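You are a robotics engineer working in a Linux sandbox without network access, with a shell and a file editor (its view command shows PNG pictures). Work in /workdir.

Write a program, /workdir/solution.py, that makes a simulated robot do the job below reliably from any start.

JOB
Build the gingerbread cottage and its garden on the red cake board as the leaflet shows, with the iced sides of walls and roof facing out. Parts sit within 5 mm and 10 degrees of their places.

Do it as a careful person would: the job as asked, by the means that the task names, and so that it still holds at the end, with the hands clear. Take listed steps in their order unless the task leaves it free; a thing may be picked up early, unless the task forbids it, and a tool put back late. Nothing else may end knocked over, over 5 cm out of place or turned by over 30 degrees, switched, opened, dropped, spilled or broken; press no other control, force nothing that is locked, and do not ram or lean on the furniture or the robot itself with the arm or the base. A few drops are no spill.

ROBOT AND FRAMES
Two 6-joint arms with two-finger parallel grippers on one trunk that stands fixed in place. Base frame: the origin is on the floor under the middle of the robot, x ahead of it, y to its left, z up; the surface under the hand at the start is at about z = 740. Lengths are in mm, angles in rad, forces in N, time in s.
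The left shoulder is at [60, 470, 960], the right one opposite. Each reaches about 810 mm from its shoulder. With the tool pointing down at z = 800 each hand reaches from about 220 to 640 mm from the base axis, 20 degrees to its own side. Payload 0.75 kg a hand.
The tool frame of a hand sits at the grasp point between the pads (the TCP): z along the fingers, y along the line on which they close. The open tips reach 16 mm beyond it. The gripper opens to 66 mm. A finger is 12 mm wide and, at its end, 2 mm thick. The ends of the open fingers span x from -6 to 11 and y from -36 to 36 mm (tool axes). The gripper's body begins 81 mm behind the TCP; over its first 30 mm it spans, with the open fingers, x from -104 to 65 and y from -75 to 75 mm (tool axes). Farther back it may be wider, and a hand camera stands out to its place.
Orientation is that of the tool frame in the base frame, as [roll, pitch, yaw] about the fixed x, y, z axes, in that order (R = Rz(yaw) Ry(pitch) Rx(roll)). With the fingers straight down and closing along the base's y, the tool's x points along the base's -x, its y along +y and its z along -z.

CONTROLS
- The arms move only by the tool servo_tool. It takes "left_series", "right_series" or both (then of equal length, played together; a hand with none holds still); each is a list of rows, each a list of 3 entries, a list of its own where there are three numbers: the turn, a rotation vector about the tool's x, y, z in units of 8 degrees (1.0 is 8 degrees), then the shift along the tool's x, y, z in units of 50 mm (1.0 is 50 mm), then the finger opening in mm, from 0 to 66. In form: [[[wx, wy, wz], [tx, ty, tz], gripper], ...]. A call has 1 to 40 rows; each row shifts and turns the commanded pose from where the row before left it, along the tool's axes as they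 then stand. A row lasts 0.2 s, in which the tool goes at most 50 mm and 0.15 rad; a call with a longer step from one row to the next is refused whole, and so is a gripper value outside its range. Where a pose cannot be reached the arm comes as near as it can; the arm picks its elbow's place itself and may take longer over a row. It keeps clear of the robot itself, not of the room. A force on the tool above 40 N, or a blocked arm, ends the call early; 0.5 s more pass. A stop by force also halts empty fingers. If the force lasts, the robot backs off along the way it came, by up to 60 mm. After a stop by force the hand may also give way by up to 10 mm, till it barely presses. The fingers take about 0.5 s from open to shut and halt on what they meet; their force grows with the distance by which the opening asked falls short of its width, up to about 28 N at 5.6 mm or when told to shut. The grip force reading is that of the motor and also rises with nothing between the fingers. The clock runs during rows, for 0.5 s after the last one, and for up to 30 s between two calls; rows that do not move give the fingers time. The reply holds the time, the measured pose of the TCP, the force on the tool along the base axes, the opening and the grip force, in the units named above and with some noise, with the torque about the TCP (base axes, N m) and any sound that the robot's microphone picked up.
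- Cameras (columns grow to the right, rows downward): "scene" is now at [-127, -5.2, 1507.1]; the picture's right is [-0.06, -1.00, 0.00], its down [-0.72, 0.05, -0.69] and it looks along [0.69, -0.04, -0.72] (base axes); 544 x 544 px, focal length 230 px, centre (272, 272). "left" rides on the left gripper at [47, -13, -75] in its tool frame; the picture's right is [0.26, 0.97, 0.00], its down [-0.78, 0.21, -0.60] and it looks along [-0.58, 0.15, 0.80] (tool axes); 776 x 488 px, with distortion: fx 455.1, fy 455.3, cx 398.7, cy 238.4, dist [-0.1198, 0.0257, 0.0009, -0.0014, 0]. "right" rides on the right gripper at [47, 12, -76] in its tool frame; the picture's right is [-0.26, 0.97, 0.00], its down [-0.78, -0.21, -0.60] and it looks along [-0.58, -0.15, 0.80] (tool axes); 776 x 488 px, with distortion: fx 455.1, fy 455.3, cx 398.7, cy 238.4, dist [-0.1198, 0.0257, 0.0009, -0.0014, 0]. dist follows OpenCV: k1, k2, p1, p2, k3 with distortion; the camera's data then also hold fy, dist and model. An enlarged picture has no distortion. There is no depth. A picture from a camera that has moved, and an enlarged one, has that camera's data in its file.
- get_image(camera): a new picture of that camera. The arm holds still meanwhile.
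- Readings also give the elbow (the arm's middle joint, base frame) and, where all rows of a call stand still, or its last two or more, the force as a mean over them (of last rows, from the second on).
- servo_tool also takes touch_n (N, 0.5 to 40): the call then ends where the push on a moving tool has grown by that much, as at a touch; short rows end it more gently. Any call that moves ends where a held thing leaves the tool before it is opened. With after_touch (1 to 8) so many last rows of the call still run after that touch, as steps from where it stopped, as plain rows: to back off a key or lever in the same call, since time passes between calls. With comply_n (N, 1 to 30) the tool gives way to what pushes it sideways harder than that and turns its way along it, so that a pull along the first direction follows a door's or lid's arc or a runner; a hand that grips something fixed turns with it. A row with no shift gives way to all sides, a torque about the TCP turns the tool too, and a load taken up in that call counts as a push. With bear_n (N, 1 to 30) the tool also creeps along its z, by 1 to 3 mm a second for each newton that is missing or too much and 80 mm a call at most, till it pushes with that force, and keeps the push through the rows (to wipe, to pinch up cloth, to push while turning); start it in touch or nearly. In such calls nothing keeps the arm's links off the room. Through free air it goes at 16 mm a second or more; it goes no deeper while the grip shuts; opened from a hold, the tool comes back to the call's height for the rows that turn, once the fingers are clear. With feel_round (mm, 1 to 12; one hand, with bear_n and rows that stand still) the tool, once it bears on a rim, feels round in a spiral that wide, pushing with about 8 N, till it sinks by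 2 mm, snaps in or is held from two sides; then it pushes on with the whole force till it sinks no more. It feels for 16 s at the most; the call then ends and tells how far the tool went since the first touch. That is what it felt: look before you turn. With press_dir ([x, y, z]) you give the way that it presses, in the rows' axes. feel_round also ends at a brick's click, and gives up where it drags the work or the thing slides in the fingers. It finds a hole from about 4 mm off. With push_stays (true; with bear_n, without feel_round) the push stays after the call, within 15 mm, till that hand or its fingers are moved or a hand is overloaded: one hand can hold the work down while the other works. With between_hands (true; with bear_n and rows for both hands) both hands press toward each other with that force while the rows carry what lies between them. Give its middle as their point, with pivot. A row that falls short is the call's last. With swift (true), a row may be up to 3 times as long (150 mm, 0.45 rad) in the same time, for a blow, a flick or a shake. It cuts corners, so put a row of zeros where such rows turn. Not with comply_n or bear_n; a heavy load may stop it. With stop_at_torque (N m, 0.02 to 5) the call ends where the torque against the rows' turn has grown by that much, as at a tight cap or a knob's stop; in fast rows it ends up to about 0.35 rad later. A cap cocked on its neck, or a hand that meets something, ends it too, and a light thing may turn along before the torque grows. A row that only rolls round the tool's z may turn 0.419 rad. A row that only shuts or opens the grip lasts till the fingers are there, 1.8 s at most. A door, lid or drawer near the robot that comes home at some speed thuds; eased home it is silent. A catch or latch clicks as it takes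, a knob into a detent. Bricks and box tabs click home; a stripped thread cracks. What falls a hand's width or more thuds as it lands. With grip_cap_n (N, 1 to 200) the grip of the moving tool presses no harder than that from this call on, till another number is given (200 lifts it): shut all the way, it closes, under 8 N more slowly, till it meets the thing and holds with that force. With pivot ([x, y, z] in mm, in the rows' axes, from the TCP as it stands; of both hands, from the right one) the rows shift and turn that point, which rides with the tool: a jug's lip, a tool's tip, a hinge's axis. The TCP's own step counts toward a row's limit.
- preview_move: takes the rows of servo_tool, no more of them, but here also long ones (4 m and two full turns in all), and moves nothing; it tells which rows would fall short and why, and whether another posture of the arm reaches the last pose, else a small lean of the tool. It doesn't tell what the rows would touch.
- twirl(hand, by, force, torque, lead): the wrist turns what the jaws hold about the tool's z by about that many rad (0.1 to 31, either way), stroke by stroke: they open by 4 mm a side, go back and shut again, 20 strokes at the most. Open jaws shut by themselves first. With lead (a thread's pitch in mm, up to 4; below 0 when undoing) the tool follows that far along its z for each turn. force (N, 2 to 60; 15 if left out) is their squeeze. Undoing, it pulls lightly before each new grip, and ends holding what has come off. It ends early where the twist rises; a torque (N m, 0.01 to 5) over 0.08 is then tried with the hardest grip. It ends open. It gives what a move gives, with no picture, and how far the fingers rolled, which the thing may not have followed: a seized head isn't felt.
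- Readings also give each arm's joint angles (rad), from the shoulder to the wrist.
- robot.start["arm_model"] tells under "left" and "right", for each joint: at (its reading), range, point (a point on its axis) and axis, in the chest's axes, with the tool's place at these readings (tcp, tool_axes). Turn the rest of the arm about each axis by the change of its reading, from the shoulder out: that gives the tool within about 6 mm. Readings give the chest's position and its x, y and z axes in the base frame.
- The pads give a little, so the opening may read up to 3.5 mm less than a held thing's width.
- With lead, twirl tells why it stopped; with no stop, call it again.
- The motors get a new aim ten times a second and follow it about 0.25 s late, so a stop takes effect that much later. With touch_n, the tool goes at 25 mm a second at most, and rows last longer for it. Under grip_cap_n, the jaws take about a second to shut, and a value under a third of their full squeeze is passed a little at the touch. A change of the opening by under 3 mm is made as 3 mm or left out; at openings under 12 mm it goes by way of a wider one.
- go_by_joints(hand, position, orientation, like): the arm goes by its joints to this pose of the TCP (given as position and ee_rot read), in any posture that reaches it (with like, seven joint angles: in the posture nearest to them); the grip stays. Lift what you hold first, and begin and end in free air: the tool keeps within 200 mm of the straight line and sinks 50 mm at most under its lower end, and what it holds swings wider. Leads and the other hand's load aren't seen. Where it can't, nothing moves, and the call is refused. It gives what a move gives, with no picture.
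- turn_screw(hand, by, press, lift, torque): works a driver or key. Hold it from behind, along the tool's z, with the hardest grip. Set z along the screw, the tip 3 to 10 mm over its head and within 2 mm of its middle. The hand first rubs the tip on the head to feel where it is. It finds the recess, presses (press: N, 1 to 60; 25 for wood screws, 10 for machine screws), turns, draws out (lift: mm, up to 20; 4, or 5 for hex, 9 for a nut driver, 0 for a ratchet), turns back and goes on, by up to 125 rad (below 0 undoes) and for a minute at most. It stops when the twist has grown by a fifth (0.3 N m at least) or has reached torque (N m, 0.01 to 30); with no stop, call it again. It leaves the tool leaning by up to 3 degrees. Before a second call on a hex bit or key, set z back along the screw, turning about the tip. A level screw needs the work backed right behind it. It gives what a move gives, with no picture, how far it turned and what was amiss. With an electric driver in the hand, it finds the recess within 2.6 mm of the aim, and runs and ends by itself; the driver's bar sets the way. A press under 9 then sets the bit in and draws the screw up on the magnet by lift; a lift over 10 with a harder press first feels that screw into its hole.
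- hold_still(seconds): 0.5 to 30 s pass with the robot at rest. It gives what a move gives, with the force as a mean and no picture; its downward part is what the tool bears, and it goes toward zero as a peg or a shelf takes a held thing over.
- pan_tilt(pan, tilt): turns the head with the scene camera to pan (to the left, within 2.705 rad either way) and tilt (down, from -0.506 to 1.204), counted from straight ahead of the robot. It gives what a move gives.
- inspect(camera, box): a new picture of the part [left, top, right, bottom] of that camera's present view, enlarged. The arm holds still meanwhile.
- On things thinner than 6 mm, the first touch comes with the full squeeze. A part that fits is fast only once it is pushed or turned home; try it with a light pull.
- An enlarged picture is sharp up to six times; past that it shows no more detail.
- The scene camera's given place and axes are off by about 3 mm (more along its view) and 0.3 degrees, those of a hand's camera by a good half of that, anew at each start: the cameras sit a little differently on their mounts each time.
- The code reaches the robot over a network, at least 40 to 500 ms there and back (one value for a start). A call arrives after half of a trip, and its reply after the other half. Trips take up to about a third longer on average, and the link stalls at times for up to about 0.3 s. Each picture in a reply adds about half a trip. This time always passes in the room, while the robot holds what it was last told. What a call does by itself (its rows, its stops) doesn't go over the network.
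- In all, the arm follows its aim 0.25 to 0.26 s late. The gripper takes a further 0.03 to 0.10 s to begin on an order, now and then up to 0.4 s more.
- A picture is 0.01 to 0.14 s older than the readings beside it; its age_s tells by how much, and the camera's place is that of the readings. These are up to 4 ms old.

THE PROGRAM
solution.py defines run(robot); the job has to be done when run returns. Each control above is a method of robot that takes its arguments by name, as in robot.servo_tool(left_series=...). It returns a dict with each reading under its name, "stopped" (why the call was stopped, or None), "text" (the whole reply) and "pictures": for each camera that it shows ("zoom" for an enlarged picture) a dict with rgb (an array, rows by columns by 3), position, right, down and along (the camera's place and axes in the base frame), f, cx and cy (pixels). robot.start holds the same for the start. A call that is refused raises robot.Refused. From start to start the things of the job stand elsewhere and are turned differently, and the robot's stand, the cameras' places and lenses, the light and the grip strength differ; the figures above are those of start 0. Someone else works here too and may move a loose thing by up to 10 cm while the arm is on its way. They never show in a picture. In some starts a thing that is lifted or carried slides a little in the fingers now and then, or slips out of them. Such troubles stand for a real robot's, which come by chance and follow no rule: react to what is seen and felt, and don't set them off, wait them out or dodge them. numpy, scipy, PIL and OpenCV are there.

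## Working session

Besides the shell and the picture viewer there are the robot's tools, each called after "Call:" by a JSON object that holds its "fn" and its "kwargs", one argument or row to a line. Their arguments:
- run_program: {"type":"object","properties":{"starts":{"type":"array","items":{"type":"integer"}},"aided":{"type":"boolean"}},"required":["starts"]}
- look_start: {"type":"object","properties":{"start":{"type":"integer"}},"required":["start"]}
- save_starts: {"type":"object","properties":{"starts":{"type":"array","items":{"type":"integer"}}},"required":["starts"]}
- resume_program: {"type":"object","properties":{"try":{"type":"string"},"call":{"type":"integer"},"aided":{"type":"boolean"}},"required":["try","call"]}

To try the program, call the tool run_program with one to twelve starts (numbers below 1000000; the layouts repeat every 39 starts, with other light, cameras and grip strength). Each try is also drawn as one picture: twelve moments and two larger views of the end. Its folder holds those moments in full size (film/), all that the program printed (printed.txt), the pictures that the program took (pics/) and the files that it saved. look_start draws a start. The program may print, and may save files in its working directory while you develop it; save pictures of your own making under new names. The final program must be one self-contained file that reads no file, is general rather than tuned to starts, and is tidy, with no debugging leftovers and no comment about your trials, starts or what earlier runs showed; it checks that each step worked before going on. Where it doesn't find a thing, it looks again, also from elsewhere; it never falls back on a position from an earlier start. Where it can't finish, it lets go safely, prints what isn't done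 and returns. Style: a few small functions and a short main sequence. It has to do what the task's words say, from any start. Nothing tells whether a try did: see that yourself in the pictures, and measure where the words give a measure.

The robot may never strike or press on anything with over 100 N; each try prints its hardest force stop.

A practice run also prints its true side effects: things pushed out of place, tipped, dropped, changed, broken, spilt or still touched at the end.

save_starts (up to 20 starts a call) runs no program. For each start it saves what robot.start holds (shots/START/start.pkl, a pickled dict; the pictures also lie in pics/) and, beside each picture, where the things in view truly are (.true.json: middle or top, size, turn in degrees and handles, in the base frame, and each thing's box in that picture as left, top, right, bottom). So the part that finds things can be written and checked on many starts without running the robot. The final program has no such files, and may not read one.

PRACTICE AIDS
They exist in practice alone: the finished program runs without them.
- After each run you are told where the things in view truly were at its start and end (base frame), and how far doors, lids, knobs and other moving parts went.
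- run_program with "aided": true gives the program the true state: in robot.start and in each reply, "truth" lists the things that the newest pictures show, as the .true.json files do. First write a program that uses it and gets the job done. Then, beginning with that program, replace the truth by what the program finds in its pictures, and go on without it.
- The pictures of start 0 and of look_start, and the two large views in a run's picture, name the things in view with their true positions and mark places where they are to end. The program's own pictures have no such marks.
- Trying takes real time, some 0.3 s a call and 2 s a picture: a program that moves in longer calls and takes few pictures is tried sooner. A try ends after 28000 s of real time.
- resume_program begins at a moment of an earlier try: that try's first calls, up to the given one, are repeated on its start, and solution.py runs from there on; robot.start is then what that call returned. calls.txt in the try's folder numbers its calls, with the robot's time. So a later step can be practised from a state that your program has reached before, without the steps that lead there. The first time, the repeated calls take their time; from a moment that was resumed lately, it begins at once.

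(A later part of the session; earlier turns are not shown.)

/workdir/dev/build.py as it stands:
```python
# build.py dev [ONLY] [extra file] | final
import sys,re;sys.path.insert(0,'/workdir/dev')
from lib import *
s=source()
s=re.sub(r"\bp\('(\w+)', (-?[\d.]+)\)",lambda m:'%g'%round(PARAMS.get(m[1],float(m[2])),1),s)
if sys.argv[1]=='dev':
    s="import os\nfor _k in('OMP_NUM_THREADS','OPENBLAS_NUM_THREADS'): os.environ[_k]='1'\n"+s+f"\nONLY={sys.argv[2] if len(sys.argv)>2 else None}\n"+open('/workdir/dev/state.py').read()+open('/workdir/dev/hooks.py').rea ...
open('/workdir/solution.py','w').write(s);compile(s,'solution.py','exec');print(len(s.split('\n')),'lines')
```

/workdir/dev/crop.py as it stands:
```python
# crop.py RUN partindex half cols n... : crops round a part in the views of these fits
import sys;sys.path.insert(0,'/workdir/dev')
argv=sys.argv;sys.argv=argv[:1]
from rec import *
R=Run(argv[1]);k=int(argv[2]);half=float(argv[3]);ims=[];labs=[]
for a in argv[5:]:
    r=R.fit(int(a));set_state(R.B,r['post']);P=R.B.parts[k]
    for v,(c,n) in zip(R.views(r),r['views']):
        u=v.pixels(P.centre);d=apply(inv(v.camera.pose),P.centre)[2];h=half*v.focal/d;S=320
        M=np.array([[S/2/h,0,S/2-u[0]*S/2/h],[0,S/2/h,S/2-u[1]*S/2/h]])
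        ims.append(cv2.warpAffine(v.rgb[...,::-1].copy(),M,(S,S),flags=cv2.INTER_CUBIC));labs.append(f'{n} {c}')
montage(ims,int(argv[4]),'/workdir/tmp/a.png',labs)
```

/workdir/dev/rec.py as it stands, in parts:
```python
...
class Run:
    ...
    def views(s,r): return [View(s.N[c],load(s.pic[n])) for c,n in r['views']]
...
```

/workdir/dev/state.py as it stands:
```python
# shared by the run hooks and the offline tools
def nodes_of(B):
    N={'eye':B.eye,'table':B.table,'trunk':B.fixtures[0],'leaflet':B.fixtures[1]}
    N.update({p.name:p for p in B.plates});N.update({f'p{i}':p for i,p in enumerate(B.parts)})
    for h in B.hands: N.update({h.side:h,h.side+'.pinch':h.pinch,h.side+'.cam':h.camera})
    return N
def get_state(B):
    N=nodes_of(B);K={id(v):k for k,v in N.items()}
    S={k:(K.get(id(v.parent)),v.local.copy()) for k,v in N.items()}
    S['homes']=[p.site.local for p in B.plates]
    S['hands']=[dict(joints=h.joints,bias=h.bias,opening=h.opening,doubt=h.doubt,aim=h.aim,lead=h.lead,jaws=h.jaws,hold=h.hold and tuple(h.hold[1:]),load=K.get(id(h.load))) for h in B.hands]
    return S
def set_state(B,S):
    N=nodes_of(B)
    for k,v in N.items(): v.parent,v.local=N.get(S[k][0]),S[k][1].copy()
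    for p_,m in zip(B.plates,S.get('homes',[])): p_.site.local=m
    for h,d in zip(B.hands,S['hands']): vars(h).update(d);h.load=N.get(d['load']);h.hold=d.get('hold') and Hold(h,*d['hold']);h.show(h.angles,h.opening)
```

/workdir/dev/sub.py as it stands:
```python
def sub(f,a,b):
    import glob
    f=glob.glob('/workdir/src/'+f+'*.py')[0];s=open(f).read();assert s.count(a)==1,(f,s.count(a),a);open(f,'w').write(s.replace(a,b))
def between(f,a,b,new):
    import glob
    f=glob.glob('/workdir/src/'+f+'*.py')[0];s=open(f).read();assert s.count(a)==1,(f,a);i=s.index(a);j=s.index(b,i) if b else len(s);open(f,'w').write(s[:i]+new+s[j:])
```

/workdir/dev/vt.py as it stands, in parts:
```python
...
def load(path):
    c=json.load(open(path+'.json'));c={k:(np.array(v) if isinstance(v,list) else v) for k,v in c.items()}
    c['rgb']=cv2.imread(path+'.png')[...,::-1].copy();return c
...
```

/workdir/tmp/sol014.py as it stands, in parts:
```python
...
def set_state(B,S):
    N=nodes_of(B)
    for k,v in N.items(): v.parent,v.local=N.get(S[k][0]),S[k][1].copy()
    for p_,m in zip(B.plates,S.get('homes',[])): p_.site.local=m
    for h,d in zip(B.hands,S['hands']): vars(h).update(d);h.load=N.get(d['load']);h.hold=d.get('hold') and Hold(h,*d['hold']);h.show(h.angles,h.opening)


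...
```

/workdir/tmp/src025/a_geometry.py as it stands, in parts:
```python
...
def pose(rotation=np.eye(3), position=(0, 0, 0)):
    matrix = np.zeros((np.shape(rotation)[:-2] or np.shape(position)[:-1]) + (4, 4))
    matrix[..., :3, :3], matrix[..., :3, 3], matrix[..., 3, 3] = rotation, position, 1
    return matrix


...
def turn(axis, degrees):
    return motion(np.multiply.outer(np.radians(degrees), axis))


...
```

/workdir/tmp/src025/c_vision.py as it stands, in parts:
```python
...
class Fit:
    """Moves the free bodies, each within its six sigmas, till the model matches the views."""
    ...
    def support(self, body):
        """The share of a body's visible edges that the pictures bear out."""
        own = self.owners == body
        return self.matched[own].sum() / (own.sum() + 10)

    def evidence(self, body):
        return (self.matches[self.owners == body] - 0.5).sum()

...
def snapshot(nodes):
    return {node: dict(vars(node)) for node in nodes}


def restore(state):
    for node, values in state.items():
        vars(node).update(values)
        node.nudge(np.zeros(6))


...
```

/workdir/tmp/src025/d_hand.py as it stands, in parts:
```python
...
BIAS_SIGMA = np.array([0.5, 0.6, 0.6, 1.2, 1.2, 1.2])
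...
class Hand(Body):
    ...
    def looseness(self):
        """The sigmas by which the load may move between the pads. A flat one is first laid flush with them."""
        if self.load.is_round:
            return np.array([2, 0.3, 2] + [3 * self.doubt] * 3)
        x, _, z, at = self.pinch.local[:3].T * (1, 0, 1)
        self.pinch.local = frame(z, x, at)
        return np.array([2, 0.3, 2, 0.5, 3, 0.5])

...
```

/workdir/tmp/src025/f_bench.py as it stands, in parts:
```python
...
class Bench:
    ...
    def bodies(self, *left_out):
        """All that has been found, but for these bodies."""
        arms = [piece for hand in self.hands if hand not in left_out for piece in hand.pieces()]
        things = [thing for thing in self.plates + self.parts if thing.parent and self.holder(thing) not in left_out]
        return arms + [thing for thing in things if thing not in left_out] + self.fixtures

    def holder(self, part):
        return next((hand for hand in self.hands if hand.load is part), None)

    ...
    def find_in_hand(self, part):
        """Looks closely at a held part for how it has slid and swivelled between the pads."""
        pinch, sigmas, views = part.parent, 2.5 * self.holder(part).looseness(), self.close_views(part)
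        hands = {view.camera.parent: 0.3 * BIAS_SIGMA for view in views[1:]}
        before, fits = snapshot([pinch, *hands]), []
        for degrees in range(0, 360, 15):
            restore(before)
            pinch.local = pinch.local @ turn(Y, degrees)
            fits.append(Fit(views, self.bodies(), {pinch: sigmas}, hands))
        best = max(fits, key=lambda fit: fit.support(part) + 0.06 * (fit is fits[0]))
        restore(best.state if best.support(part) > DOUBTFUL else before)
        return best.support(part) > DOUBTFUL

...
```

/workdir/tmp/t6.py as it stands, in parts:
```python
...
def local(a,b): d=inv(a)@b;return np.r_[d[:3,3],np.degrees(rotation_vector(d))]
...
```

View /workdir/tmp/a.png

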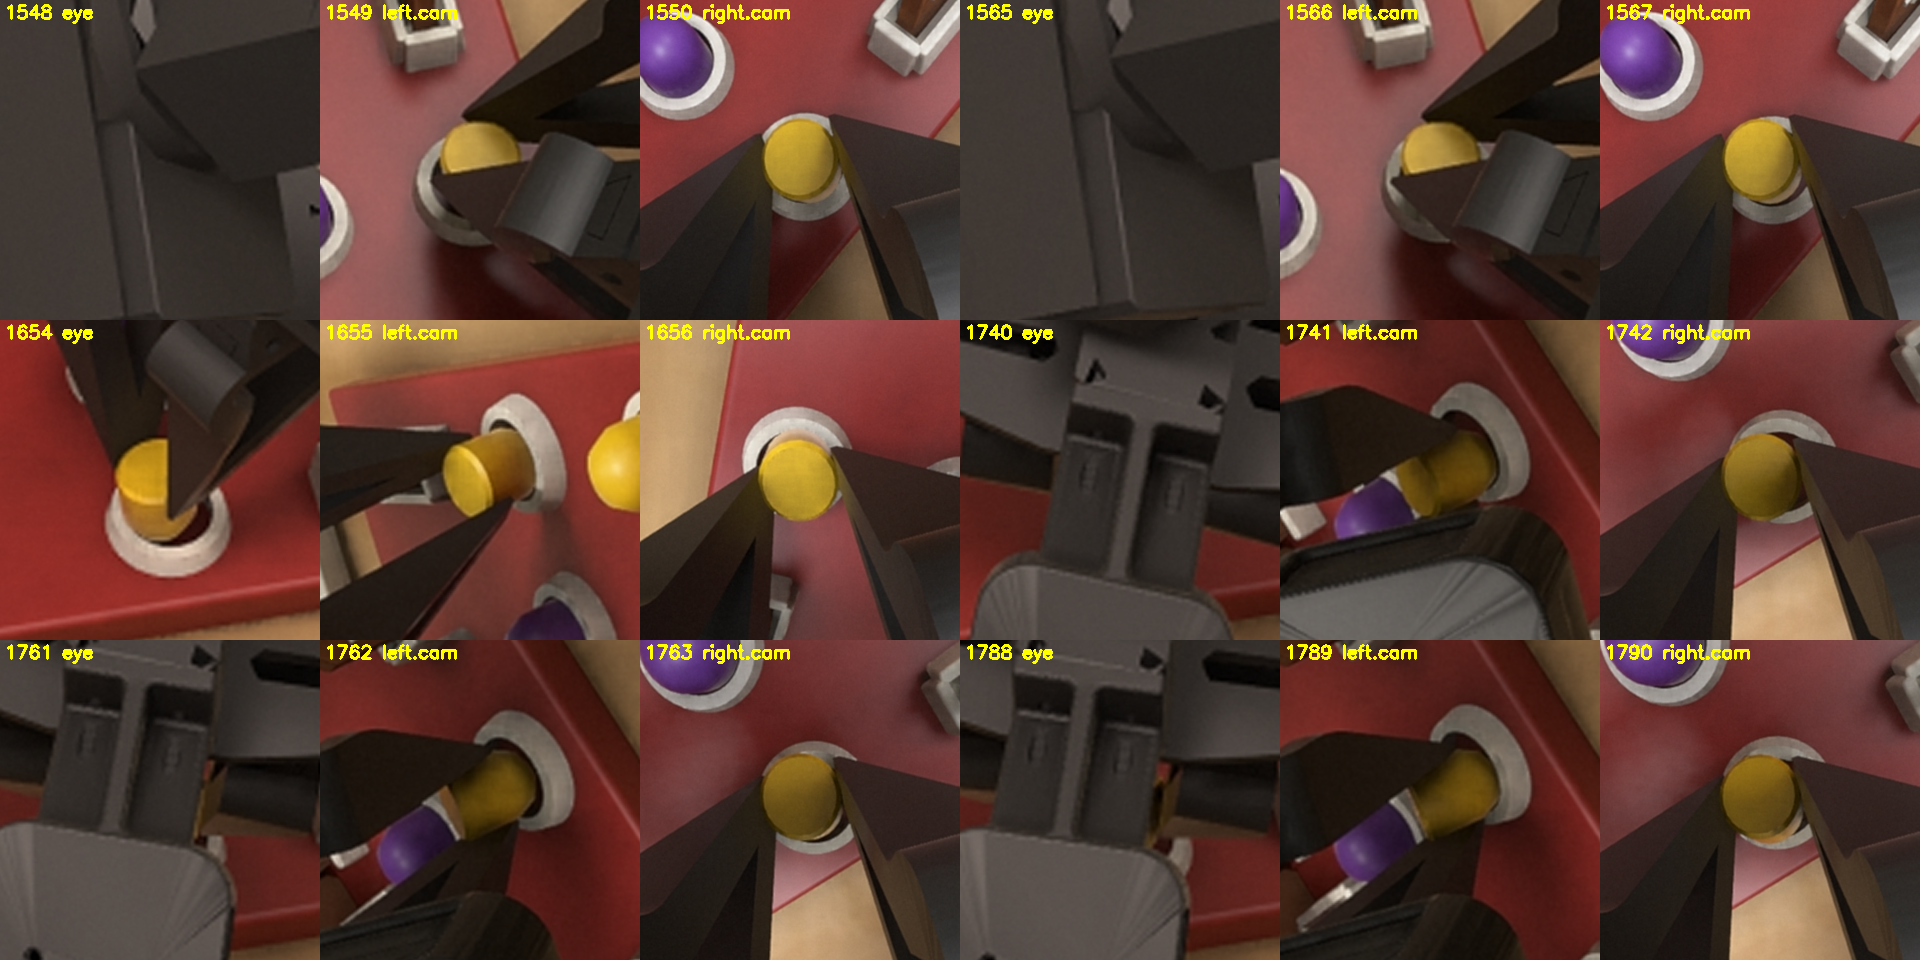

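```bash
cd /workdir; grep -n "yellow" runs/025_start142/dev.log | grep -v "   fit" | cut -c1-175 | head -30; dev/lg.sh 025_start142 1440 1495 150 | grep -v travel; cat src/c_vision.py
```

```text
48:[51 112s] identify yellow gumdrop True at [ 382.4 -428.9  762.5] tilt 3 on tray cpu 7.0 est-true [-10.6 -93.9   1.5] tilt 85 lollipop
52:[56 131s] identify yellow gumdrop True at [ 661.4 -476.4  762.3] tilt 2 on tray cpu 6.5 est-true [ 66.4  23.6 -25.7] tilt 0 tree cookie
1096:[1397 1977s] plan yellow gumdrop right cost 0.7 pad [ 0.   0.  11.5] w 17.5   cpu 4.6
1097:[1397 1977s] pick_up yellow gumdrop
1109:[1414 2003s] plan yellow gumdrop right cost 0.3 pad [-1.1  0.9 12.2] w 17.5   cpu 0.1
1110:[1414 2003s] ease_in yellow gumdrop right site
1130:[1442 2034s] ===== 17 yellow gumdrop 57s [-0.1 -0.9  0.   1.7  1.9 -5. ]
1133:[1443 2034s] plan yellow gumdrop right cost 0.7 pad [-0.  -0.  11.5] w 17.5   cpu 2.9
1135:[1444 2042s] pick_up yellow gumdrop
1150:[1467 2065s] in hand yellow gumdrop True pinch [   1.6    0.2    6.2    0.7 -150.    -4.9] cpu 4.5 est-true [  69.6 -252.2   14.3] tilt 0 tree cookie
1151:[1467 2065s] plan yellow gumdrop right cost 0.2 pad [-3.3  0.6  6. ] w 17.5  STOPOVER [ 410.2 -505.3  760.9] [ 0.5 -0.9 -0. ] cpu 21.3
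1152:[1467 2065s] ease_in yellow gumdrop right site
1181:[1498 2133s] plan yellow gumdrop right cost 1.2 pad [ 0.  -0.  11.5] w 17.5   cpu 1.7
1182:[1498 2133s] pick_up yellow gumdrop
1197:[1520 2160s] plan yellow gumdrop right cost 0.4 pad [ 0.9 -1.  12.5] w 17.5   cpu 0.0
1198:[1520 2160s] ease_in yellow gumdrop right site
1245:[1587 2219s] SETBACK ease_in the yellow gumdrop has caught on its way in
1246:[1587 2219s] SETBACK the yellow gumdrop has caught on its way in
1249:[1591 2222s] in hand yellow gumdrop True pinch [ 0.5  0.6 -2.1 -0.5  2.3 -1.3] cpu 9.2 est-true [-5.5 68.9 29.3] tilt 0 gingerbread fence
1250:[1591 2222s] plan yellow gumdrop right cost 0.5 pad [-1.9  1.2  6.8] w 17.5  STOPOVER [ 414.9 -514.4  752. ] [-0.  0.  1.] cpu 21.2
1252:[1592 2257s] ease_in yellow gumdrop right site
1271:[1611 2279s] plan yellow gumdrop right cost 0.5 pad [ 0.   0.  11.5] w 17.5   cpu 6.2
1272:[1611 2279s] pick_up yellow gumdrop
1284:[1630 2307s] plan yellow gumdrop right cost 0.2 pad [ 0.6 -1.  12.5] w 17.5   cpu 0.1
1285:[1630 2307s] ease_in yellow gumdrop right site
1341:[1709 2375s] SETBACK ease_in the yellow gumdrop has caught on its way in
1342:[1709 2375s] SETBACK the yellow gumdrop has caught on its way in
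1345:[1713 2383s] in hand yellow gumdrop True pinch [ 0.4  0.2 -0.2  1.9  0.9  0.6] cpu 9.2 est-true [-39.2 -55.   38.3] tilt 0 gumdrop
1346:[1713 2383s] plan yellow gumdrop right cost 0.5 pad [-0.9 -0.1 10.4] w 17.5   cpu 0.1
1348:[1714 2398s] ease_in yellow gumdrop right site
1441 fit yellow gumdrop sup 0.97 0.87 0.88 0.80 w1 moved [0. -0.5 0.4 1.9 1.4 0.6] left [-0.1 0.2 -0.5 -0.1 -0.1 -0.1] right [-0.2 -0.6 -0.2 -0.3 -0.3
1442 fit yellow gumdrop sup 0.90 0.86 w1 moved [0. -0.1 0. 0.1 -0.1 -0. ] est-true [-42.9 -1.1 0.1] tilt 0
1442 misfit h 0.1 max 0.4 aside 0.8
1442 ===== 17 yellow gumdrop 57s [-0.1 -0.9 0. 1.7 1.9 -5. ]
1443 fit yellow gumdrop sup 0.87 0.83 w1 moved [0.4 -0.1 -0. 0.6 -0.4 -0.1] est-true [69.6 -252.4 -25.6] tilt 0
1443 misfit h 0.4 max 0.6 aside 419.4
1443 plan yellow gumdrop right cost 0.7 pad [-0. -0. 11.5] w 17.5 cpu 2.9
1444 pick_up yellow gumdrop
1447 fit yellow gumdrop sup 0.95 0.89 0.94 w1 moved [-0.2 0.1 -0. 0.3 -1.4 -0.1] right [-0.3 1.6 -0.4 -0.2 0.5 0.1] est-true [69.4 -252.3 -25.6] tilt 
1451 fit yellow gumdrop sup 0.95 0.88 0.95 w1 moved [-0.2 0.1 0.1 0.6 0. -0.2] right [-0.5 -0.2 0.2 -0. 0.2 0. ] est-true [69.2 -252.2 -25.5] tilt 0
1458 fit yellow gumdrop sup 0.93 0.84 0.94 w1 moved [-0. 0. 0. 1.2 0.1 0.2] right [-0. -0.1 0.3 0. 0.1 -0.1] est-true [69.2 -252.1 -25.5] tilt 0
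1461 fit yellow gumdrop sup 0.94 0.81 0.95 w1 moved [-0.1 0.1 0. 0.2 0.3 0.9] right [-0.1 0.2 0.3 0. 0.1 0. ] est-true [69.1 -252.1 -25.4] tilt 0
1462 shut right 15.2
1465 fit yellow gumdrop sup 0.56 0.86 0.82 w1 moved [1.6 0.3 0. -0.2 -1. -0.3] right [0.7 -0.3 -0.8 0.1 -0.2 -0. ] right.pinch [-1.2 0.1 -0.5 0.6 -0.6
1467 fit board sup 0.00 0.84 0.91 w1 moved [0. 0. 0. 0. -0. -0.] right [0.7 -0.1 -0.4 -0. -0.2 -0.1] 
1467 in hand yellow gumdrop True pinch [1.6 0.2 6.2 0.7 -150. -4.9] cpu 4.5 est-true [69.6 -252.2 14.3] tilt 0 tree cookie
1467 plan yellow gumdrop right cost 0.2 pad [-3.3 0.6 6. ] w 17.5 STOPOVER [410.2 -505.3 760.9] [0.5 -0.9 -0. ] cpu 21.3
1467 ease_in yellow gumdrop right site
1472 fit yellow gumdrop sup 0.71 0.68 0.93 0.89 w1 moved [-4. 1.5 -1.6 1. 1.2 2. ] left [-0.3 0.5 0.7 -0.9 -1. 0.1] right [-3.8 1.3 -1.8 -0.1 0.8 0.2]
1477 fit yellow gumdrop sup 0.79 0.47 0.85 0.84 w1 moved [-1.8 -0.5 -1. 0.4 0.2 -0.2] left [-1.1 -0.4 -0.4 0.1 -0.2 -0. ] right [-1.8 -0.2 -0.5 0.1 0.
1477 misfit h 10.5 max 10.6 aside 1.1
1482 fit yellow gumdrop sup 0.81 0.47 0.85 0.82 w1 moved [0.8 -0.5 -0.5 -0. 0.2 0.2] left [0. 0. -0.2 -0. -0. -0. ] right [0.5 -0.1 0.4 -0.2 0.1 0.3] 
1482 misfit h 6.9 max 6.9 aside 0.7
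1482 misfit h 6.9 max 6.9 aside 0.7
1486 fit yellow gumdrop sup 0.77 0.45 0.83 0.82 w1 moved [-0.5 -0. 0.1 0.1 0.1 -0. ] left [-0.2 -0. -0.3 -0.1 0. -0. ] right [-0.5 -0.1 0.1 -0. -0. -0
1486 misfit h 0.7 max 0.7 aside 2.1
1486 let_go right
1491 fit yellow gumdrop sup 0.79 0.57 0.85 0.88 w1 moved [6.5 5.8 -2.1 -0.5 4.6 -1.6] left [0.6 0.2 -0.2 -0. 0. 0.1] right [1.3 0.5 -0.3 0.3 -0.3 -0.1
1492 fit yellow gumdrop sup 0.00 0.57 w1 moved [0.2 0.1 -0. 0. -0. 0.1] est-true [15.1 -294.5 -10.9] tilt 0
1495 fit board sup 0.93 0.93 w1 moved [-0.1 0.2 -0. -0. 0. 0.1] 
1495 plate board at [503.4 -115.6] off home [-30.1 17.9 -0. -0. 0. 1.3]


# ---------------------------------------------------------------- the model and its pictures

SURE, LIKELY, DOUBTFUL = 0.52, 0.45, 0.23


class Body:
    """A thing in the model; local is its pose in its parent's frame."""

    def __init__(self, name, shape=None, parent=None, local=np.eye(4), sharp=True):
        self.name, self.shape, self.parent, self.local, self.sharp = name, shape, parent, local, sharp

    @property
    def pose(self):
        return self.parent.pose @ self.local if self.parent else self.local

    @property
    def centre(self):
        return apply(self.pose, self.shape.middle)

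    @property
    def points(self):
        return apply(self.pose, self.shape.cloud)

    def strayed(self, points):
        """How far the body has gone from where it had these points."""
        return norm(self.points - points, axis=1).mean()

    def put(self, where, parent):
        self.parent, self.local = parent, inv(parent.pose) @ where if parent else where

    def rides_on(self, other):
        return self is other or (self.parent is not None and self.parent.rides_on(other))

    def hinges(self):
        """The frame in which the body is shifted and turned to suit the pictures, within its own."""
        return np.eye(4)

    def twists(self):
        """The body's six freedoms in its own frame, as rows of (shift, turn)."""
        *axes, pivot = self.hinges()[:3].T
        return np.block([[np.array(axes), np.zeros((3, 3))], [np.radians(np.cross(pivot, axes)), np.radians(axes)]])

    def nudge(self, step):
        hinges = self.hinges()
        self.local = self.local @ hinges @ motion(np.radians(step[3:]), step[:3]) @ inv(hinges)


def tones(rgb):
    """Brightness and two hues, on a log scale so that their steps ignore the light."""
    mix = np.array([[1, 1, 1], [3, -3, 0], [0, 3, -3]], np.float32) / 3
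    return cv2.GaussianBlur(cv2.transform(np.log(rgb + np.float32(25)), mix), (0, 0), 0.9)


def near_clipped(edges, face, near=5.0):
    """Cuts the faces' edges at a plane just ahead of the camera."""
    behind = edges[:, :, 2] < near
    cut = behind[:, 0] != behind[:, 1]
    a, b = edges[cut, 0], edges[cut, 1]
    crossings = a + (b - a) * ((near - a[:, 2]) / (b[:, 2] - a[:, 2]))[:, None]
    stubs = np.stack([np.where(behind[cut, :1], b, a), crossings], 1)
    whole = ~behind.any(1)
    return (np.concatenate([edges[whole], stubs, crossings.reshape(-1, 2, 3)]),
            np.concatenate([face[whole], face[cut], face[cut][::2]]))


def runs(starts, counts):
    """For ranges of integers: which range each member belongs to, and the members."""
    which = np.repeat(np.arange(len(counts)), counts)
    return which, np.arange(len(which)) + (starts - np.cumsum(counts) + counts)[which]


def rasterise(corners, face, planes, width, height):
    """The nearest face at each pixel, as nearness * 2 ** 16 + its number + 1."""
    (u0, v0), (u1, v1) = corners.transpose(1, 2, 0)
    top, bottom = np.ceil(np.sort([v0, v1], 0) - 0.5).clip(0, height).astype(int)
    edge, row = runs(top, bottom - top)
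    column = np.ceil(u0[edge] + (row + 0.5 - v0[edge]) * (u1 - u0)[edge] / (v1 - v0)[edge] - 0.5)
    crossings = np.sort((face[edge] * height + row) * (width + 1) + column.clip(0, width).astype(int))
    line, first = np.divmod(crossings[::2], width + 1)
    span, column = runs(first, crossings[1::2] - crossings[::2])
    face, row = np.divmod(line, height)
    a, b, c = planes[face].T * 1e9
    nearness = (a[span] * column + (a / 2 + b * (row + 0.5) + c)[span]).astype(int)
    keys = np.zeros(height * width, int)
    np.maximum.at(keys, (row * width)[span] + column, (nearness << 16) + (face + 1)[span])
    return keys.reshape(height, width)


class View:
    """A picture together with the body of the camera that took it."""

    def __init__(self, camera, picture):
        self.camera, self.rgb = camera, picture['rgb']
        self.focal, self.centre = picture['f'], np.array([picture['cx'], picture['cy']])
        self.size = np.array(self.rgb.shape[1::-1]) // 8 * 8
        self.rgb = self.rgb[:self.size[1], :self.size[0]]

    def pixels(self, points):
        local = apply(inv(self.camera.pose), points)
        return local[..., :2] / local[..., 2:] * self.focal + self.centre

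    def rays(self, pixels):
        """Directions to these pixels, one unit long along the camera's axis."""
        slopes = (np.asarray(pixels, float) - self.centre) / self.focal
        return np.concatenate([slopes, np.ones_like(slopes[..., :1])], -1) @ self.camera.pose[:3, :3].T

    def spots(self, pixels, depths):
        return self.camera.pose[:3, 3] + self.rays(pixels + 0.5) * depths[pixels[..., 1], pixels[..., 0], None]

    def may_show(self, body):
        corners = self.rays([(0, 0), (self.size[0], 0), self.size, (0, self.size[1])])
        walls = unit(np.cross(corners, np.roll(corners, -1, 0)))
        return (walls @ (body.centre - self.camera.pose[:3, 3])).min() > -body.shape.radius

    def render(self, bodies, scale):
        """The model as this camera sees it: depth keys, and each face's colour and owner."""
        seen_from = inv(self.camera.pose)
        edges, faces, planes, colours, owners = [], [], [], [[WOOD]], [-1]
        for number, body in enumerate(bodies):
            shape, world = body.shape, body.pose
            local = seen_from @ world
            normals = shape.normals @ local[:3, :3].T
            offsets = (normals * apply(local, shape.anchors)).sum(1)
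            front = (offsets < -1e-3)[shape.face]
            edges.append(apply(local, shape.edges[front]))
            faces.append(shape.face[front] + len(owners) - 1)
            planes.append(normals / np.minimum(offsets, -1e-3)[:, None])
            shade = 0.3 * (shape.colour != DARK) * (1 - shape.normals @ world[2, :3])
            colours.append(shape.colours * (1 - shade)[:, None])
            owners += [number] * len(normals)
        edges, faces = near_clipped(np.concatenate(edges), np.concatenate(faces))
        focal, (cx, cy) = self.focal / scale, self.centre / scale
        planes = np.concatenate(planes) @ np.array([[1, 0, -cx], [0, 1, -cy], [0, 0, focal]]) / focal
        keys = rasterise(edges[..., :2] / edges[..., 2:] * focal + (cx, cy), faces, planes, *self.size // scale)
        return keys, np.concatenate(colours).astype(np.float32), np.array(owners)

    def depths(self, bodies):
        """At each pixel, how far along the camera's axis the model or else the table lies."""
        falls = -self.rays(np.indices(self.size).T + 0.5)[..., 2].clip(max=-0.01)
        return np.minimum(1e9 / (self.render(bodies, 1)[0] >> 16).clip(1), (self.camera.pose[2, 3] - TABLE) / falls)


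def camera_pose(picture):
    return frame(picture['along'], np.array(picture['right']), picture['position'])


class Camera(Body):
    """Takes enlarged pictures of a ball of space."""

    def __init__(self, robot, name, parent, local):
        super().__init__(name, None, parent, local)
        self.robot, self.whole = robot, View(self, robot.start['pictures'][name])

    def box(self, centre, radius):
        depth = max(apply(inv(self.pose), centre)[2], 1)
        size, half = self.whole.size, max(radius * self.whole.focal / depth, 20)
        half = np.minimum(half * size / size[1], size / 2)
        middle = self.whole.pixels(centre).clip(half, size - half)
        return np.concatenate([middle - half, middle + half])

    def snap(self, centre, radius):
        reply = self.robot.inspect(camera=self.name, box=self.box(centre, radius).tolist())
        return View(self, reply['pictures']['zoom'])

    def foresee(self, centre, radius):
        """The view that snap would give, without its picture."""
        box = self.box(centre, radius)
        zoom = self.whole.size[0] / (box[2] - box[0])
        cx, cy = (self.whole.centre - box[:2]) * zoom
        return View(self, {'rgb': self.whole.rgb, 'f': self.whole.focal * zoom, 'cx': cx, 'cy': cy})


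class Outline:
    """Points on the model's visible edges in one view, to be matched with its picture."""

    def __init__(self, view, bodies, scale, most=260):
        bodies = [body for body in bodies if view.may_show(body)] or bodies
        keys, colours, owners = view.render(bodies, scale // 2)
        size = tuple(view.size // scale)
        drawn = cv2.resize(colours[keys & 0xFFFF], size, interpolation=cv2.INTER_AREA)
        self.drawn = tones(drawn)
        self.real = tones(cv2.resize(view.rgb, size, interpolation=cv2.INTER_AREA))
        nearest = cv2.dilate(keys.astype(float), np.ones((5, 5)))[::2, ::2].astype(int)
        owner = owners[nearest & 0xFFFF]
        cues = np.float32([body.shape.cues for body in bodies])[owner][:, :, None]
        slopes = np.stack(np.gradient(self.drawn, axis=(1, 0)), 2) * cues
        on_edge = (slopes ** 2).sum((2, 3)) > 0.05 ** 2
        on_edge &= cv2.morphologyEx((keys & 0xFFFF).astype(np.uint16), cv2.MORPH_GRADIENT,
                                    np.ones((2, 2)))[1::2, 1::2] > 0
        on_edge &= np.array([body.sharp for body in bodies] + [False])[owner]
        on_edge[:4], on_edge[-4:], on_edge[:, :4], on_edge[:, -4:] = False, False, False, False
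        rows, columns = np.nonzero(on_edge)
        crowd = np.bincount(owner[rows, columns], minlength=1)[owner[rows, columns]]
        keep = RANDOM.random(len(rows)) * crowd < most * np.sqrt(crowd / most).clip(1)
        rows, columns = rows[keep], columns[keep]
        self.view, self.bodies, self.scale, self.owner = view, bodies, scale, owner[rows, columns]
        self.spots = np.column_stack([columns, rows]).astype(np.float32)
        self.slopes, self.cues = slopes[rows, columns], cues[rows, columns]
        self.normals = np.linalg.eigh(self.slopes @ self.slopes.swapaxes(1, 2))[1][..., 1]
        self.depths = 1e9 / (nearest[rows, columns] >> 16)

    def flow(self, free):
        """How far each point moves in the picture for one sigma of each freedom."""
        camera = self.view.camera.pose
        rays = self.view.rays((self.spots + 0.5) * self.scale)
        points, slopes = camera[:3, 3] + rays * self.depths[:, None], rays @ camera[:3, :2]
        columns = []
        for node, sigma in free.items():
            rides = np.array([body.rides_on(node) for body in self.bodies], float)[self.owner]
            rides -= self.view.camera.rides_on(node)
            twists, at = node.twists() * np.array(sigma)[:, None], node.pose
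            moves = twists[:, :3] + np.cross(twists[:, 3:], apply(inv(at), points)[:, None])
            moves = moves @ (at[:3, :3].T @ camera[:3, :3]) * (rides / self.depths)[:, None, None]
            columns.append(moves[..., :2] - moves[..., 2:] * slopes[:, None])
        return np.concatenate(columns, 1) * self.view.focal / self.scale

    def rates(self, free):
        """The part of the flow that goes across the edges."""
        return np.einsum('nkd,nd->nk', self.flow(free), self.normals)

    def profiles(self, image, reach):
        line = self.spots[:, None] + np.arange(-reach, reach + 1, dtype=np.float32)[:, None] * self.normals[:, None]
        along = cv2.remap(image, line, None, cv2.INTER_LINEAR, borderMode=cv2.BORDER_REPLICATE)
        return np.diff(along, axis=1) * self.cues

    def likeness(self, reach):
        """For each point and each shift across its edge, the match from -1 to 1."""
        if not len(self.spots):
            return np.zeros((0, 2 * reach + 1))
        drawn = self.profiles(self.drawn, 3) * np.hanning(8)[1:-1, None]
        real = np.lib.stride_tricks.sliding_window_view(self.profiles(self.real, reach + 3), 6, 1)
        real = real * np.hanning(8)[1:-1]
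        return (2 * np.einsum('nkc,nsck->ns', drawn, real)
                / ((drawn ** 2).sum((1, 2))[:, None] + (real ** 2).sum((2, 3)) + 0.002))

    def scorer(self, flow):
        """A function that rates many trial steps by the edges that they bring into line."""
        flow = flow.astype(np.float32)
        moving = np.nonzero(abs(flow).max((1, 2)) > 0.02)[0]
        use = moving[::len(moving) // 250 + 1]
        real = np.stack(np.gradient(self.real, axis=(1, 0)), 2).reshape(*self.real.shape[:2], 6)
        real, drawn = np.pad(real, ((1, 1), (1, 1), (0, 0))), self.slopes[use].reshape(-1, 6)
        limit, power = np.array(real.shape[1::-1]) - 1, (drawn ** 2).sum(1) + 0.001
        cues = np.tile(self.cues[use, 0], 2)

        def score(steps):
            spots = self.spots[use] + np.tensordot(steps.astype(np.float32), flow[use], (1, 1)) + 1.5
            spots = spots.clip(0, limit).astype(int)
            found = real.reshape(-1, 6).take(spots[..., 1] * real.shape[1] + spots[..., 0], 0) * cues
            match = 2 * np.einsum('knc,nc->kn', found, drawn) / (np.einsum('knc,knc->kn', found, found) + power)
            return (match.clip(0) ** 2).sum(1) * len(moving) / max(len(use), 1)
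        return score


def rough_step(outlines, free, offset):
    """Searches the freedoms of each body in turn, widely at first and then round the best trials."""
    step = np.zeros(len(offset))
    flows = [outline.flow(free) for outline in outlines]
    for k in range(len(free)):
        own = slice(6 * k, 6 * k + 6)
        scorers = [outline.scorer(flow[:, own]) for outline, flow in zip(outlines, flows)]
        best = np.zeros((1, 6))
        for width, count in ((1.2, 700), (0.4, 250), (0.2, 200), (0.1, 150), (0.05, 100)):
            trials = best[np.arange(count) % len(best)]
            trials = np.vstack([best, trials + width * RANDOM.normal(size=(count, 6))])
            merit = sum(score(trials) for score in scorers) - 0.5 * ((trials + offset[own]) ** 2).sum(1)
            best = trials[np.argsort(-merit)[:count // 30]]
        step[own] = best[0]
        for outline, flow in zip(outlines, flows):
            outline.spots = outline.spots + np.tensordot(flow[:, own], best[0], (1, 0)).astype(np.float32)
    return step


def fine_step(outlines, free, offset, reach):
    """Robust least squares on the edges' shifts. Gives the step and each point's match."""
    rates = np.concatenate([o.rates(free) for o in outlines])
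    curves = np.concatenate([o.likeness(reach) for o in outlines])
    slack = np.concatenate([0.6 * o.view.focal / o.scale / o.depths for o in outlines])
    shifts, rows, step = np.arange(-reach, reach + 1), np.arange(len(rates)), np.zeros(len(offset))
    for window in np.hypot.outer(np.geomspace(reach / 1.5, 0.7, 7), slack):
        expected = rates @ step
        peak = (curves - 0.15 * ((shifts[:, None] - expected) / (window + 1)).T ** 2)[:, 1:-1].argmax(1) + 1
        before, match, after = (curves[rows, peak + d] for d in (-1, 0, 1))
        found = shifts[peak] + ((after - before) / (2 * (2 * match - before - after).clip(0.02))).clip(-1, 1)
        match = match * np.exp(-0.5 * ((found - expected) / (1.3 * window)) ** 2)
        weights = (match - 0.3).clip(0) / (1 + slack ** 2 / 2)
        information = rates.T * weights @ rates + np.eye(len(step))
        step = np.linalg.solve(information, rates.T @ (weights * found) - offset)
    return step, match


class Fit:
    """Moves the free bodies, each within its six sigmas, till the model matches the views."""

    def __init__(self, views, bodies, sought, steady={}, rough=(8, 4)):
        self.views, self.free = views, sought | steady
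        self.sigmas = np.concatenate(list(self.free.values()))
        self.offset = np.zeros(len(self.sigmas))
        for scale in rough:
            self.advance(rough_step([Outline(v, bodies, scale) for v in views], sought, self.offset))
        for scale, reach in ((4, 5), (2, 5), (2, 3)):
            outlines = [Outline(v, bodies, scale) for v in views]
            step, self.matches = fine_step(outlines, self.free, self.offset, reach)
            self.advance(step)
        self.matched, self.state = self.matches > 0.55, snapshot(self.free)
        self.owners = np.concatenate([np.array(o.bodies)[o.owner] for o in outlines])
        self.sources = np.concatenate([[o.view] * len(o.owner) for o in outlines])

    def advance(self, step):
        self.offset += step
        for node, part in zip(self.free, (step * self.sigmas).reshape(-1, 6)):
            node.nudge(part)

    def support(self, body):
        """The share of a body's visible edges that the pictures bear out."""
        own = self.owners == body
        return self.matched[own].sum() / (own.sum() + 10)

    def evidence(self, body):
        return (self.matches[self.owners == body] - 0.5).sum()

    def agreement(self, *views):
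        own = np.any([self.sources == view for view in views], 0)
        return (self.matched[own].sum() + 30) / (own.sum() + 50)

    def trust(self, body):
        return min([self.support(body)] + [self.agreement(view) for view in self.views])


def snapshot(nodes):
    return {node: dict(vars(node)) for node in nodes}


def restore(state):
    for node, values in state.items():
        vars(node).update(values)
        node.nudge(np.zeros(6))


def careful_fit(views, bodies, sought, subject, steady={}):
    """Fits, and searches again more widely as long as the pictures don't bear the result out."""
    start, fits = snapshot(sought | steady), []
    for width in (1, 2, 3, 4):
        restore(start)
        fits.append(Fit(views, bodies, {node: width * np.array(sigma) for node, sigma in sought.items()}, steady))
        if fits[-1].trust(subject) > SURE:
            break
    best = max(fits, key=lambda fit: fit.trust(subject) + fit.agreement(*views) + 0.12 * (fit is fits[0]))
    restore(best.state)
    return best


def colour_map(view, bodies, colour):
    """For each pixel, from -1 to 1, how much better this colour explains it than the model or another colour does."""
    keys, colours, _ = view.render(bodies, 1)
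    real, light = tones(view.rgb), view.rgb.mean(2, np.float32, keepdims=True)

    def misfit(paint):
        paint = np.float32(paint)
        return (real - tones(paint * light / paint.mean(-1, keepdims=True)))[..., 1:]

    rivals = {WHITE, WOOD, PINK, PURPLE, YELLOW, RED} - {colour, RED if colour == CHERRY else colour}
    drawn, own, *others = [misfit(paint) for paint in (colours[keys & 0xFFFF], colour, *rivals)]
    own, *others = norm(np.array([own, drawn, *others]) - np.median(drawn, (0, 1)), axis=3)
    return ((np.min(others, 0) - own) / 0.06).clip(-1, 1)


def patches(image):
    """The pixels of each patch in a colour map, the largest patch first."""
    mask = cv2.morphologyEx(np.uint8(image > 0.3), cv2.MORPH_OPEN, np.ones((3, 3)))
    count, labels = cv2.connectedComponents(cv2.dilate(mask, np.ones((3, 3))))
    return sorted((np.argwhere(labels == k)[:, ::-1] for k in range(1, count)), key=len, reverse=True)


class Silhouette:
    """Rates poses of a shape's heart by how much of its main colour and of white it covers in the views."""

    def __init__(self, views, bodies, shape):
        points, face = shape.skin
        self.views, self.points, self.normals = views, points - shape.heart, shape.normals[face]
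        self.scatter = 8 + shape.radius / 2
        self.white = (shape.colours[face] == WHITE).all(1).astype(int)
        self.maps = [np.stack([colour_map(view, bodies, colour) for colour in (shape.colour, WHITE)]) for view in views]
        self.depths = [view.depths(bodies) for view in views]

    def cover(self, poses, rigour=1):
        """The rigour tells how much other colours count against a pose."""
        total = 0
        for view, maps, depths in zip(self.views, self.maps, self.depths):
            local = inv(view.camera.pose) @ poses
            points = apply(local, self.points)
            pixels = (points[..., :2] / points[..., 2:] * view.focal + view.centre).clip(0, view.size - 1).astype(int)
            columns, rows = np.moveaxis(pixels, 2, 0)
            facing = (-unit(local[:, None, :3, 3]) @ local[:, :3, :3] @ self.normals.T)[:, 0].clip(0)
            seen = points[..., 2] < depths[rows, columns] + 2
            total += (facing * seen * maps[self.white, rows, columns].clip(-rigour)).mean(1)
        return total

    def guesses(self, spot, count=160):
        """Poses near a spot that cover the colours well, the best first."""
        poses = random_poses(spot + RANDOM.normal(size=(20 * count, 3)) * self.scatter)
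        poses = poses[np.argsort(-self.cover(poses, 0))[:count]]
        for rigour, reach in ((0.1, 1), (0.4, 0.6), (0.7, 0.3)):
            merits = self.cover(poses, rigour)
            for width in np.geomspace(reach, reach / 4, 50):
                steps = RANDOM.normal(size=(2, count, 3)) * width * RANDOM.random((2, count, 1))
                trials = poses @ motion(steps[0], 12 * steps[1])
                trials[merits < 0.5 * merits.max(), :3, 3] = poses[merits.argmax(), :3, 3]
                rivals = self.cover(trials, rigour)
                poses[rivals > merits], merits = trials[rivals > merits], np.maximum(merits, rivals)
        return poses[np.argsort(-merits)[:(merits > 0.75 * merits.max()).sum() + 1]]
```

```bash
cd /workdir; grep -h "in hand" runs/02[2345]*/dev.log | cut -c1-130; cat > dev/fih.py <<'EOF'
import sys;sys.path.insert(0,'/workdir/dev')
argv=sys.argv;sys.argv=argv[:1]
from rec import *
np.set_printoptions(precision=2,suppress=True,linewidth=220)
for a in argv[1:]:
    run,n=a.split(':');R=Run(run);r=[x for x in R.fits if x['n']==int(n) and x.get('what')][0];B=R.B
    prev=[x for x in R.fits if x['n']==int(n) and not x.get('what')][0]
    set_state(B,prev['post']);part=R.N[r['subject']];views=R.views(r)
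    pinch,sigmas=part.parent,2.5*B.holder(part).looseness();hands={v.camera.parent:0.3*BIAS_SIGMA for v in views[1:]}
    before=snapshot([pinch,*hands]);o=[];p0=part.pose
    for d in range(0,360,15):
        restore(before);pinch.local=pinch.local@turn(Y,d);f=Fit(views,B.bodies(),{pinch:sigmas},hands);o.append((f.support(part),f.evidence(part),(f.owners==part).sum(),np.degrees(np.arccos(p0[:3,2]@part.pose[:3,2]))))
    print(a,part.name,len(views));o=np.array(o).T;print(np.round(o[0]*100).astype(int));print(np.round(o[1:]).astype(int))
EOF
python dev/fih.py 025_start142:1467 025_start142:1591 025_start142:1713 025_start142:1796; python dev/crop.py 025_start142 18 35 4 1465 1467
```

```text
[164 370s] in hand lollipop True pinch [ 1.4  0.6 -2.3 -3.2  2.7 -1.5] cpu 11.0 est-true [-6.  -0.2  0.5] tilt 82 lollipop
[994 1470s] in hand fence True pinch [-0.   0.2  0.  -1.8 -0.2 -1. ] cpu 10.2 est-true [-1.8 -3.9 -0.5] tilt 8 gingerbread fence
[635 1154s] in hand tree True pinch [ 0.2  0.1  1.  -1.7  0.2 -1.4] cpu 11.1 est-true [-4.4 -1.1  0.5] tilt 28 tree cookie
[881 1518s] in hand fence True pinch [ 0.3  0.  -0.1 -1.2  0.9 -0.4] cpu 10.5 est-true [ 1.3 -1.2 -1.1] tilt 8 gingerbread fence
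[289 523s] in hand window gable True pinch [-0.5  0.3 -0.6  0.6 -0.7 -0.6] cpu 10.7 est-true [-4.4 -6.   0.1] tilt 18 gingerbread 
[843 1471s] in hand chimney True pinch [-2.   0.7  2.1 -2.8 -5.2 -0.3] cpu 10.4 est-true [ 0.9 -4.7  0.3] tilt 0 gingerbread chimn
[1467 2065s] in hand yellow gumdrop True pinch [   1.6    0.2    6.2    0.7 -150.    -4.9] cpu 4.5 est-true [  69.6 -252.2   14.3]
[1591 2222s] in hand yellow gumdrop True pinch [ 0.5  0.6 -2.1 -0.5  2.3 -1.3] cpu 9.2 est-true [-5.5 68.9 29.3] tilt 0 gingerbrea
[1713 2383s] in hand yellow gumdrop True pinch [ 0.4  0.2 -0.2  1.9  0.9  0.6] cpu 9.2 est-true [-39.2 -55.   38.3] tilt 0 gumdrop
[1796 2468s] in hand yellow gumdrop True pinch [ -3.9   1.    5.   34.4 147.4  15.6] cpu 9.3 est-true [-5.7 65.5 23.9] tilt 0 ging
[296 620s] in hand window gable True pinch [ 0.4  1.2  1.5  0.9 -0.2 -0.6] cpu 9.8 est-true [-1.4  0.3  1.9] tilt 44 gingerbread w
[457 730s] in hand window gable True pinch [-0.2  0.2  0.2  0.3  0.2  1.2] cpu 11.8 est-true [-1.9  4.  -0.6] tilt 34 gingerbread 
025_start142:1467 yellow gumdrop 2
[66 54 54 53 42 49 45 63 61 52 50 69 68 70 69 76 61 64 65 71 63 48 70 66]
[[ 30  14  16   8  -8   4   3  15  18  13  11  30  30  28  30  35  23  28  32  30  20   4  25  29]
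 [163 162 187 183 195 155 151 150 148 199 194 168 153 140 157 167 206 196 206 164 158 190 152 171]
 [  8   7  23  42  57  76  92 104 115 139 145 167 175 165 150 139 120 106  93  76  65  48  24  18]]
025_start142:1591 yellow gumdrop 3
[91 88 81 68 68 70 72 71 75 73 72 82 86 86 88 67 62 55 61 60 71 70 75 84]
[[ 59  61  44  22  22  26  31  27  23  22  23  40  56  62  43  21  18  14  22  20  31  31  36  52]
 [183 203 169 142 160 179 163 151 121 103 113 153 197 206 152 149 136 155 181 177 187 167 156 173]
 [  2  18  24  39  55  71  88 106 118 134 152 169 178 166 156 138 120 103  92  79  55  37  21   9]]
025_start142:1713 yellow gumdrop 3
[90 89 84 64 58 56 59 46 58 56 74 90 94 93 69 70 67 67 58 58 54 75 82 92]
[[ 85  81  75  41  18  11  28   5  17  19  43  90 104  97  44  42  35  38  24  21  13  60  67  92]
 [260 260 274 287 349 261 294 227 214 216 229 268 255 247 228 240 241 250 309 328 286 263 254 286]
 [  3   5   8  36  58  83  95 101 115 135 156 173 177 175 153 138 124 111  90  76  56  30  25   6]]
025_start142:1796 yellow gumdrop 3
[75 78 73 60 58 75 73 71 62 85 91 87 86 82 61 62 61 64 60 63 66 73 71 80]
[[ 45  46  36  19  15  50  48  45  29  60  72  68  66  56  30  29  22  31  24  32  33  38  45  48]
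 [218 208 205 230 223 235 218 210 215 223 228 223 212 212 180 197 198 211 225 242 222 208 218 215]
 [  3   3  13  42  57  79  88  93 123 137 152 163 175 176 153 133 119 108  89  73  58  43  24  10]]
```

View /workdir/tmp/a.png

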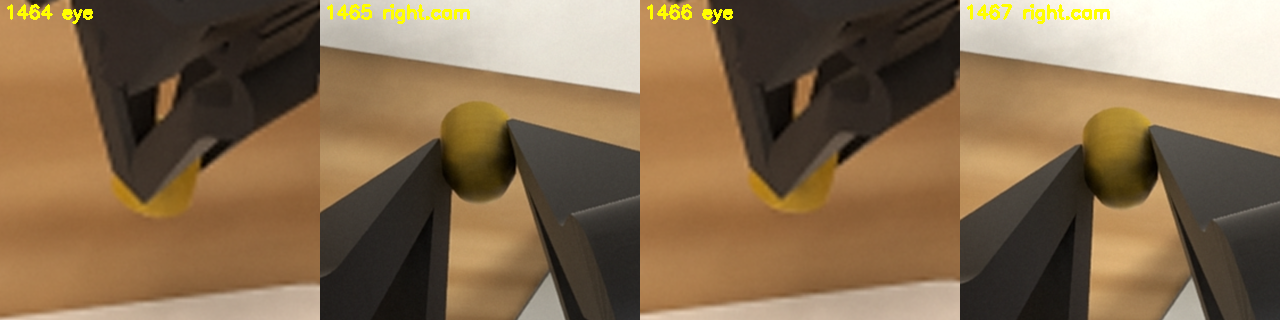

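```bash
cd /workdir; python - <<'EOF'
import sys;sys.path.insert(0,'dev')
from sub import *
sub('f','''        """Looks closely at a held part for how it has slid and swivelled between the pads."""
''','''        """Looks closely at a held part for how it has slid and swivelled. A stubby one has no lever to swivel far."""
''')
sub('f','''        before, fits = snapshot([pinch, *hands]), []
        for degrees in range(0, 360, 15):
''','''        before, fits, most = snapshot([pinch, *hands]), [], 180 if part.shape.radius > 20 else 30
        for degrees in sorted(range(-most, most + 1, 15), key=abs):
''')
EOF
awk 'length>120' src/*.py; ls shots/0 shots/0/pics; python - <<'EOF'
import json,glob
f=sorted(glob.glob('/workdir/shots/0/pics/*scene*.true.json'))[0];d=json.load(open(f));print(type(d), str(d)[:1500])
print([t.get('name') for t in (d if isinstance(d,list) else d['things'])])
EOF
```

```text
shots/0:
pics
start.pkl

shots/0/pics:
000_left.json
000_left.png
000_left.true.json
000_right.json
000_right.png
000_right.true.json
000_scene.json
000_scene.png
000_scene.true.json
<class 'dict'> {'time_s': 0.0, 'things': [{'name': 'gingerbread side wall', 'centre': [440.0, 185.0, 785.0], 'size': [130.0, 6.0, 66.0], 'yaw': -87.0, 'tilt': 0, 'foot_top_z': [752.0, 818.0], 'box': [195, 289, 231, 302]}, {'name': 'gingerbread side wall', 'centre': [494.0, 188.0, 785.0], 'size': [130.0, 6.0, 66.0], 'yaw': -87.0, 'tilt': 0, 'foot_top_z': [752.0, 818.0], 'box': [196, 279, 231, 291]}, {'name': 'gingerbread door gable', 'centre': [656.0, 197.0, 807.0], 'size': [130.0, 6.0, 111.0], 'yaw': -87.0, 'tilt': 0, 'foot_top_z': [752.0, 863.0], 'box': [201, 248, 224, 257]}, {'name': 'gingerbread window gable', 'centre': [710.0, 201.0, 807.0], 'size': [130.0, 6.0, 111.0], 'yaw': -87.0, 'tilt': 0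, 'foot_top_z': [752.0, 863.0]}, {'name': 'gingerbread roof panel', 'centre': [548.0, 191.0, 798.0], 'size': [130.0, 6.0, 92.0], 'yaw': -87.0, 'tilt': 0, 'foot_top_z': [752.0, 844.0], 'box': [196, 266, 224, 280]}, {'name': 'gingerbread roof panel', 'centre': [602.0, 194.0, 798.0], 'size': [130.0, 6.0, 92.0], 'yaw': -87.0, 'tilt': 0, 'foot_top_z': [752.0, 844.0], 'box': [198, 257, 231, 269]}, {'name': 'gingerbread chimney', 'centre': [534.0, 301.0, 771.0], 'size': [32.0, 26.0, 38.0], 'yaw': -87.0, 'tilt': 0, 'foot_top_z': [752.0, 790.0], 'box': [184, 276, 194, 287]}, {'name': 'tree cookie', 'centre': [645.0, -300.0, 788.0], 'size': [46.0, 6.0, 72.0], 'yaw': -90.0, 'tilt': 0, 'foot_top_z': [752.0, 824.0], 'box': [319, 249, 328, 260]}, {'name': 'tree cookie', 'centre': [645.0, -375.0, 788.0], 'size': 
['gingerbread side wall', 'gingerbread side wall', 'gingerbread door gable', 'gingerbread window gable', 'gingerbread roof panel', 'gingerbread roof panel', 'gingerbread chimney', 'tree cookie', 'tree cookie', 'tree cookie', 'lollipop', 'lollipop', 'gingerbread fence', 'gingerbread fence', 'gumdrop', 'gumdrop']
```

View /workdir/start0/pics/000_scene.png

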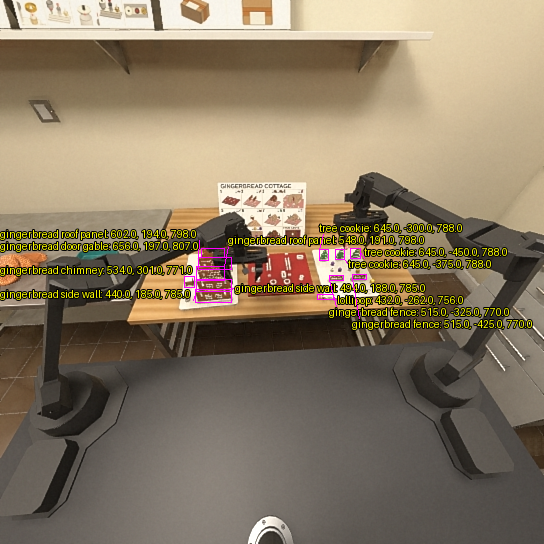

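```bash
cd /workdir; python dev/build.py dev "[8,11,13,15,17]" && timeout 500 python dev/fake.py 17 | tail -3; grep "=====\|SETBACK\|Trace" tmp/fake/dev.log | cut -c1-150 | head; python dev/build.py final; awk 'length>120' solution.py; python -m pyflakes solution.py 2>&1 | head; grep -n "open(\|truth\|_D\[" solution.py; rm -rf tmp/src026; cp -r src tmp/src026; cp solution.py tmp/final026.py; python -c "
import random; random.seed(26)
print([n+39*random.randrange(10,20000) for n in (0,4,5,7,8,10,16,17,19,21,30,37)])"
```

```text
2154 lines
The board stays drawn near, since the garden tips when it is pushed back.
Not in place: side wall, side wall, door gable, window gable, door, roof panel, roof panel, chimney, tree, tree, lollipop, fence, purple gumdrop, yellow gumdrop.
[101 134s] ===== 8 tree 37s [ 0.  0. -1.  0. -0.  0.]
[151 188s] ===== 11 lollipop 55s [ 0.1  0.1 -1.   0.1 -0.3 -0.2]
[190 227s] ===== 13 fence 39s [ 0.1 -0.  -1.1  0.1  0.1 -0. ]
[232 274s] ===== 15 purple gumdrop 46s [ 0.  -0.  -1.1  0.4 -0.1  0.6]
[333 318s] ===== 17 yellow gumdrop 36s [-0.  -0.  -1.   0.  -0.5  0.4]
2027 lines
python3.13: No module named pyflakes
[259467, 262552, 553025, 768112, 695612, 72901, 163816, 610289, 53722, 642858, 219717, 549430]
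```

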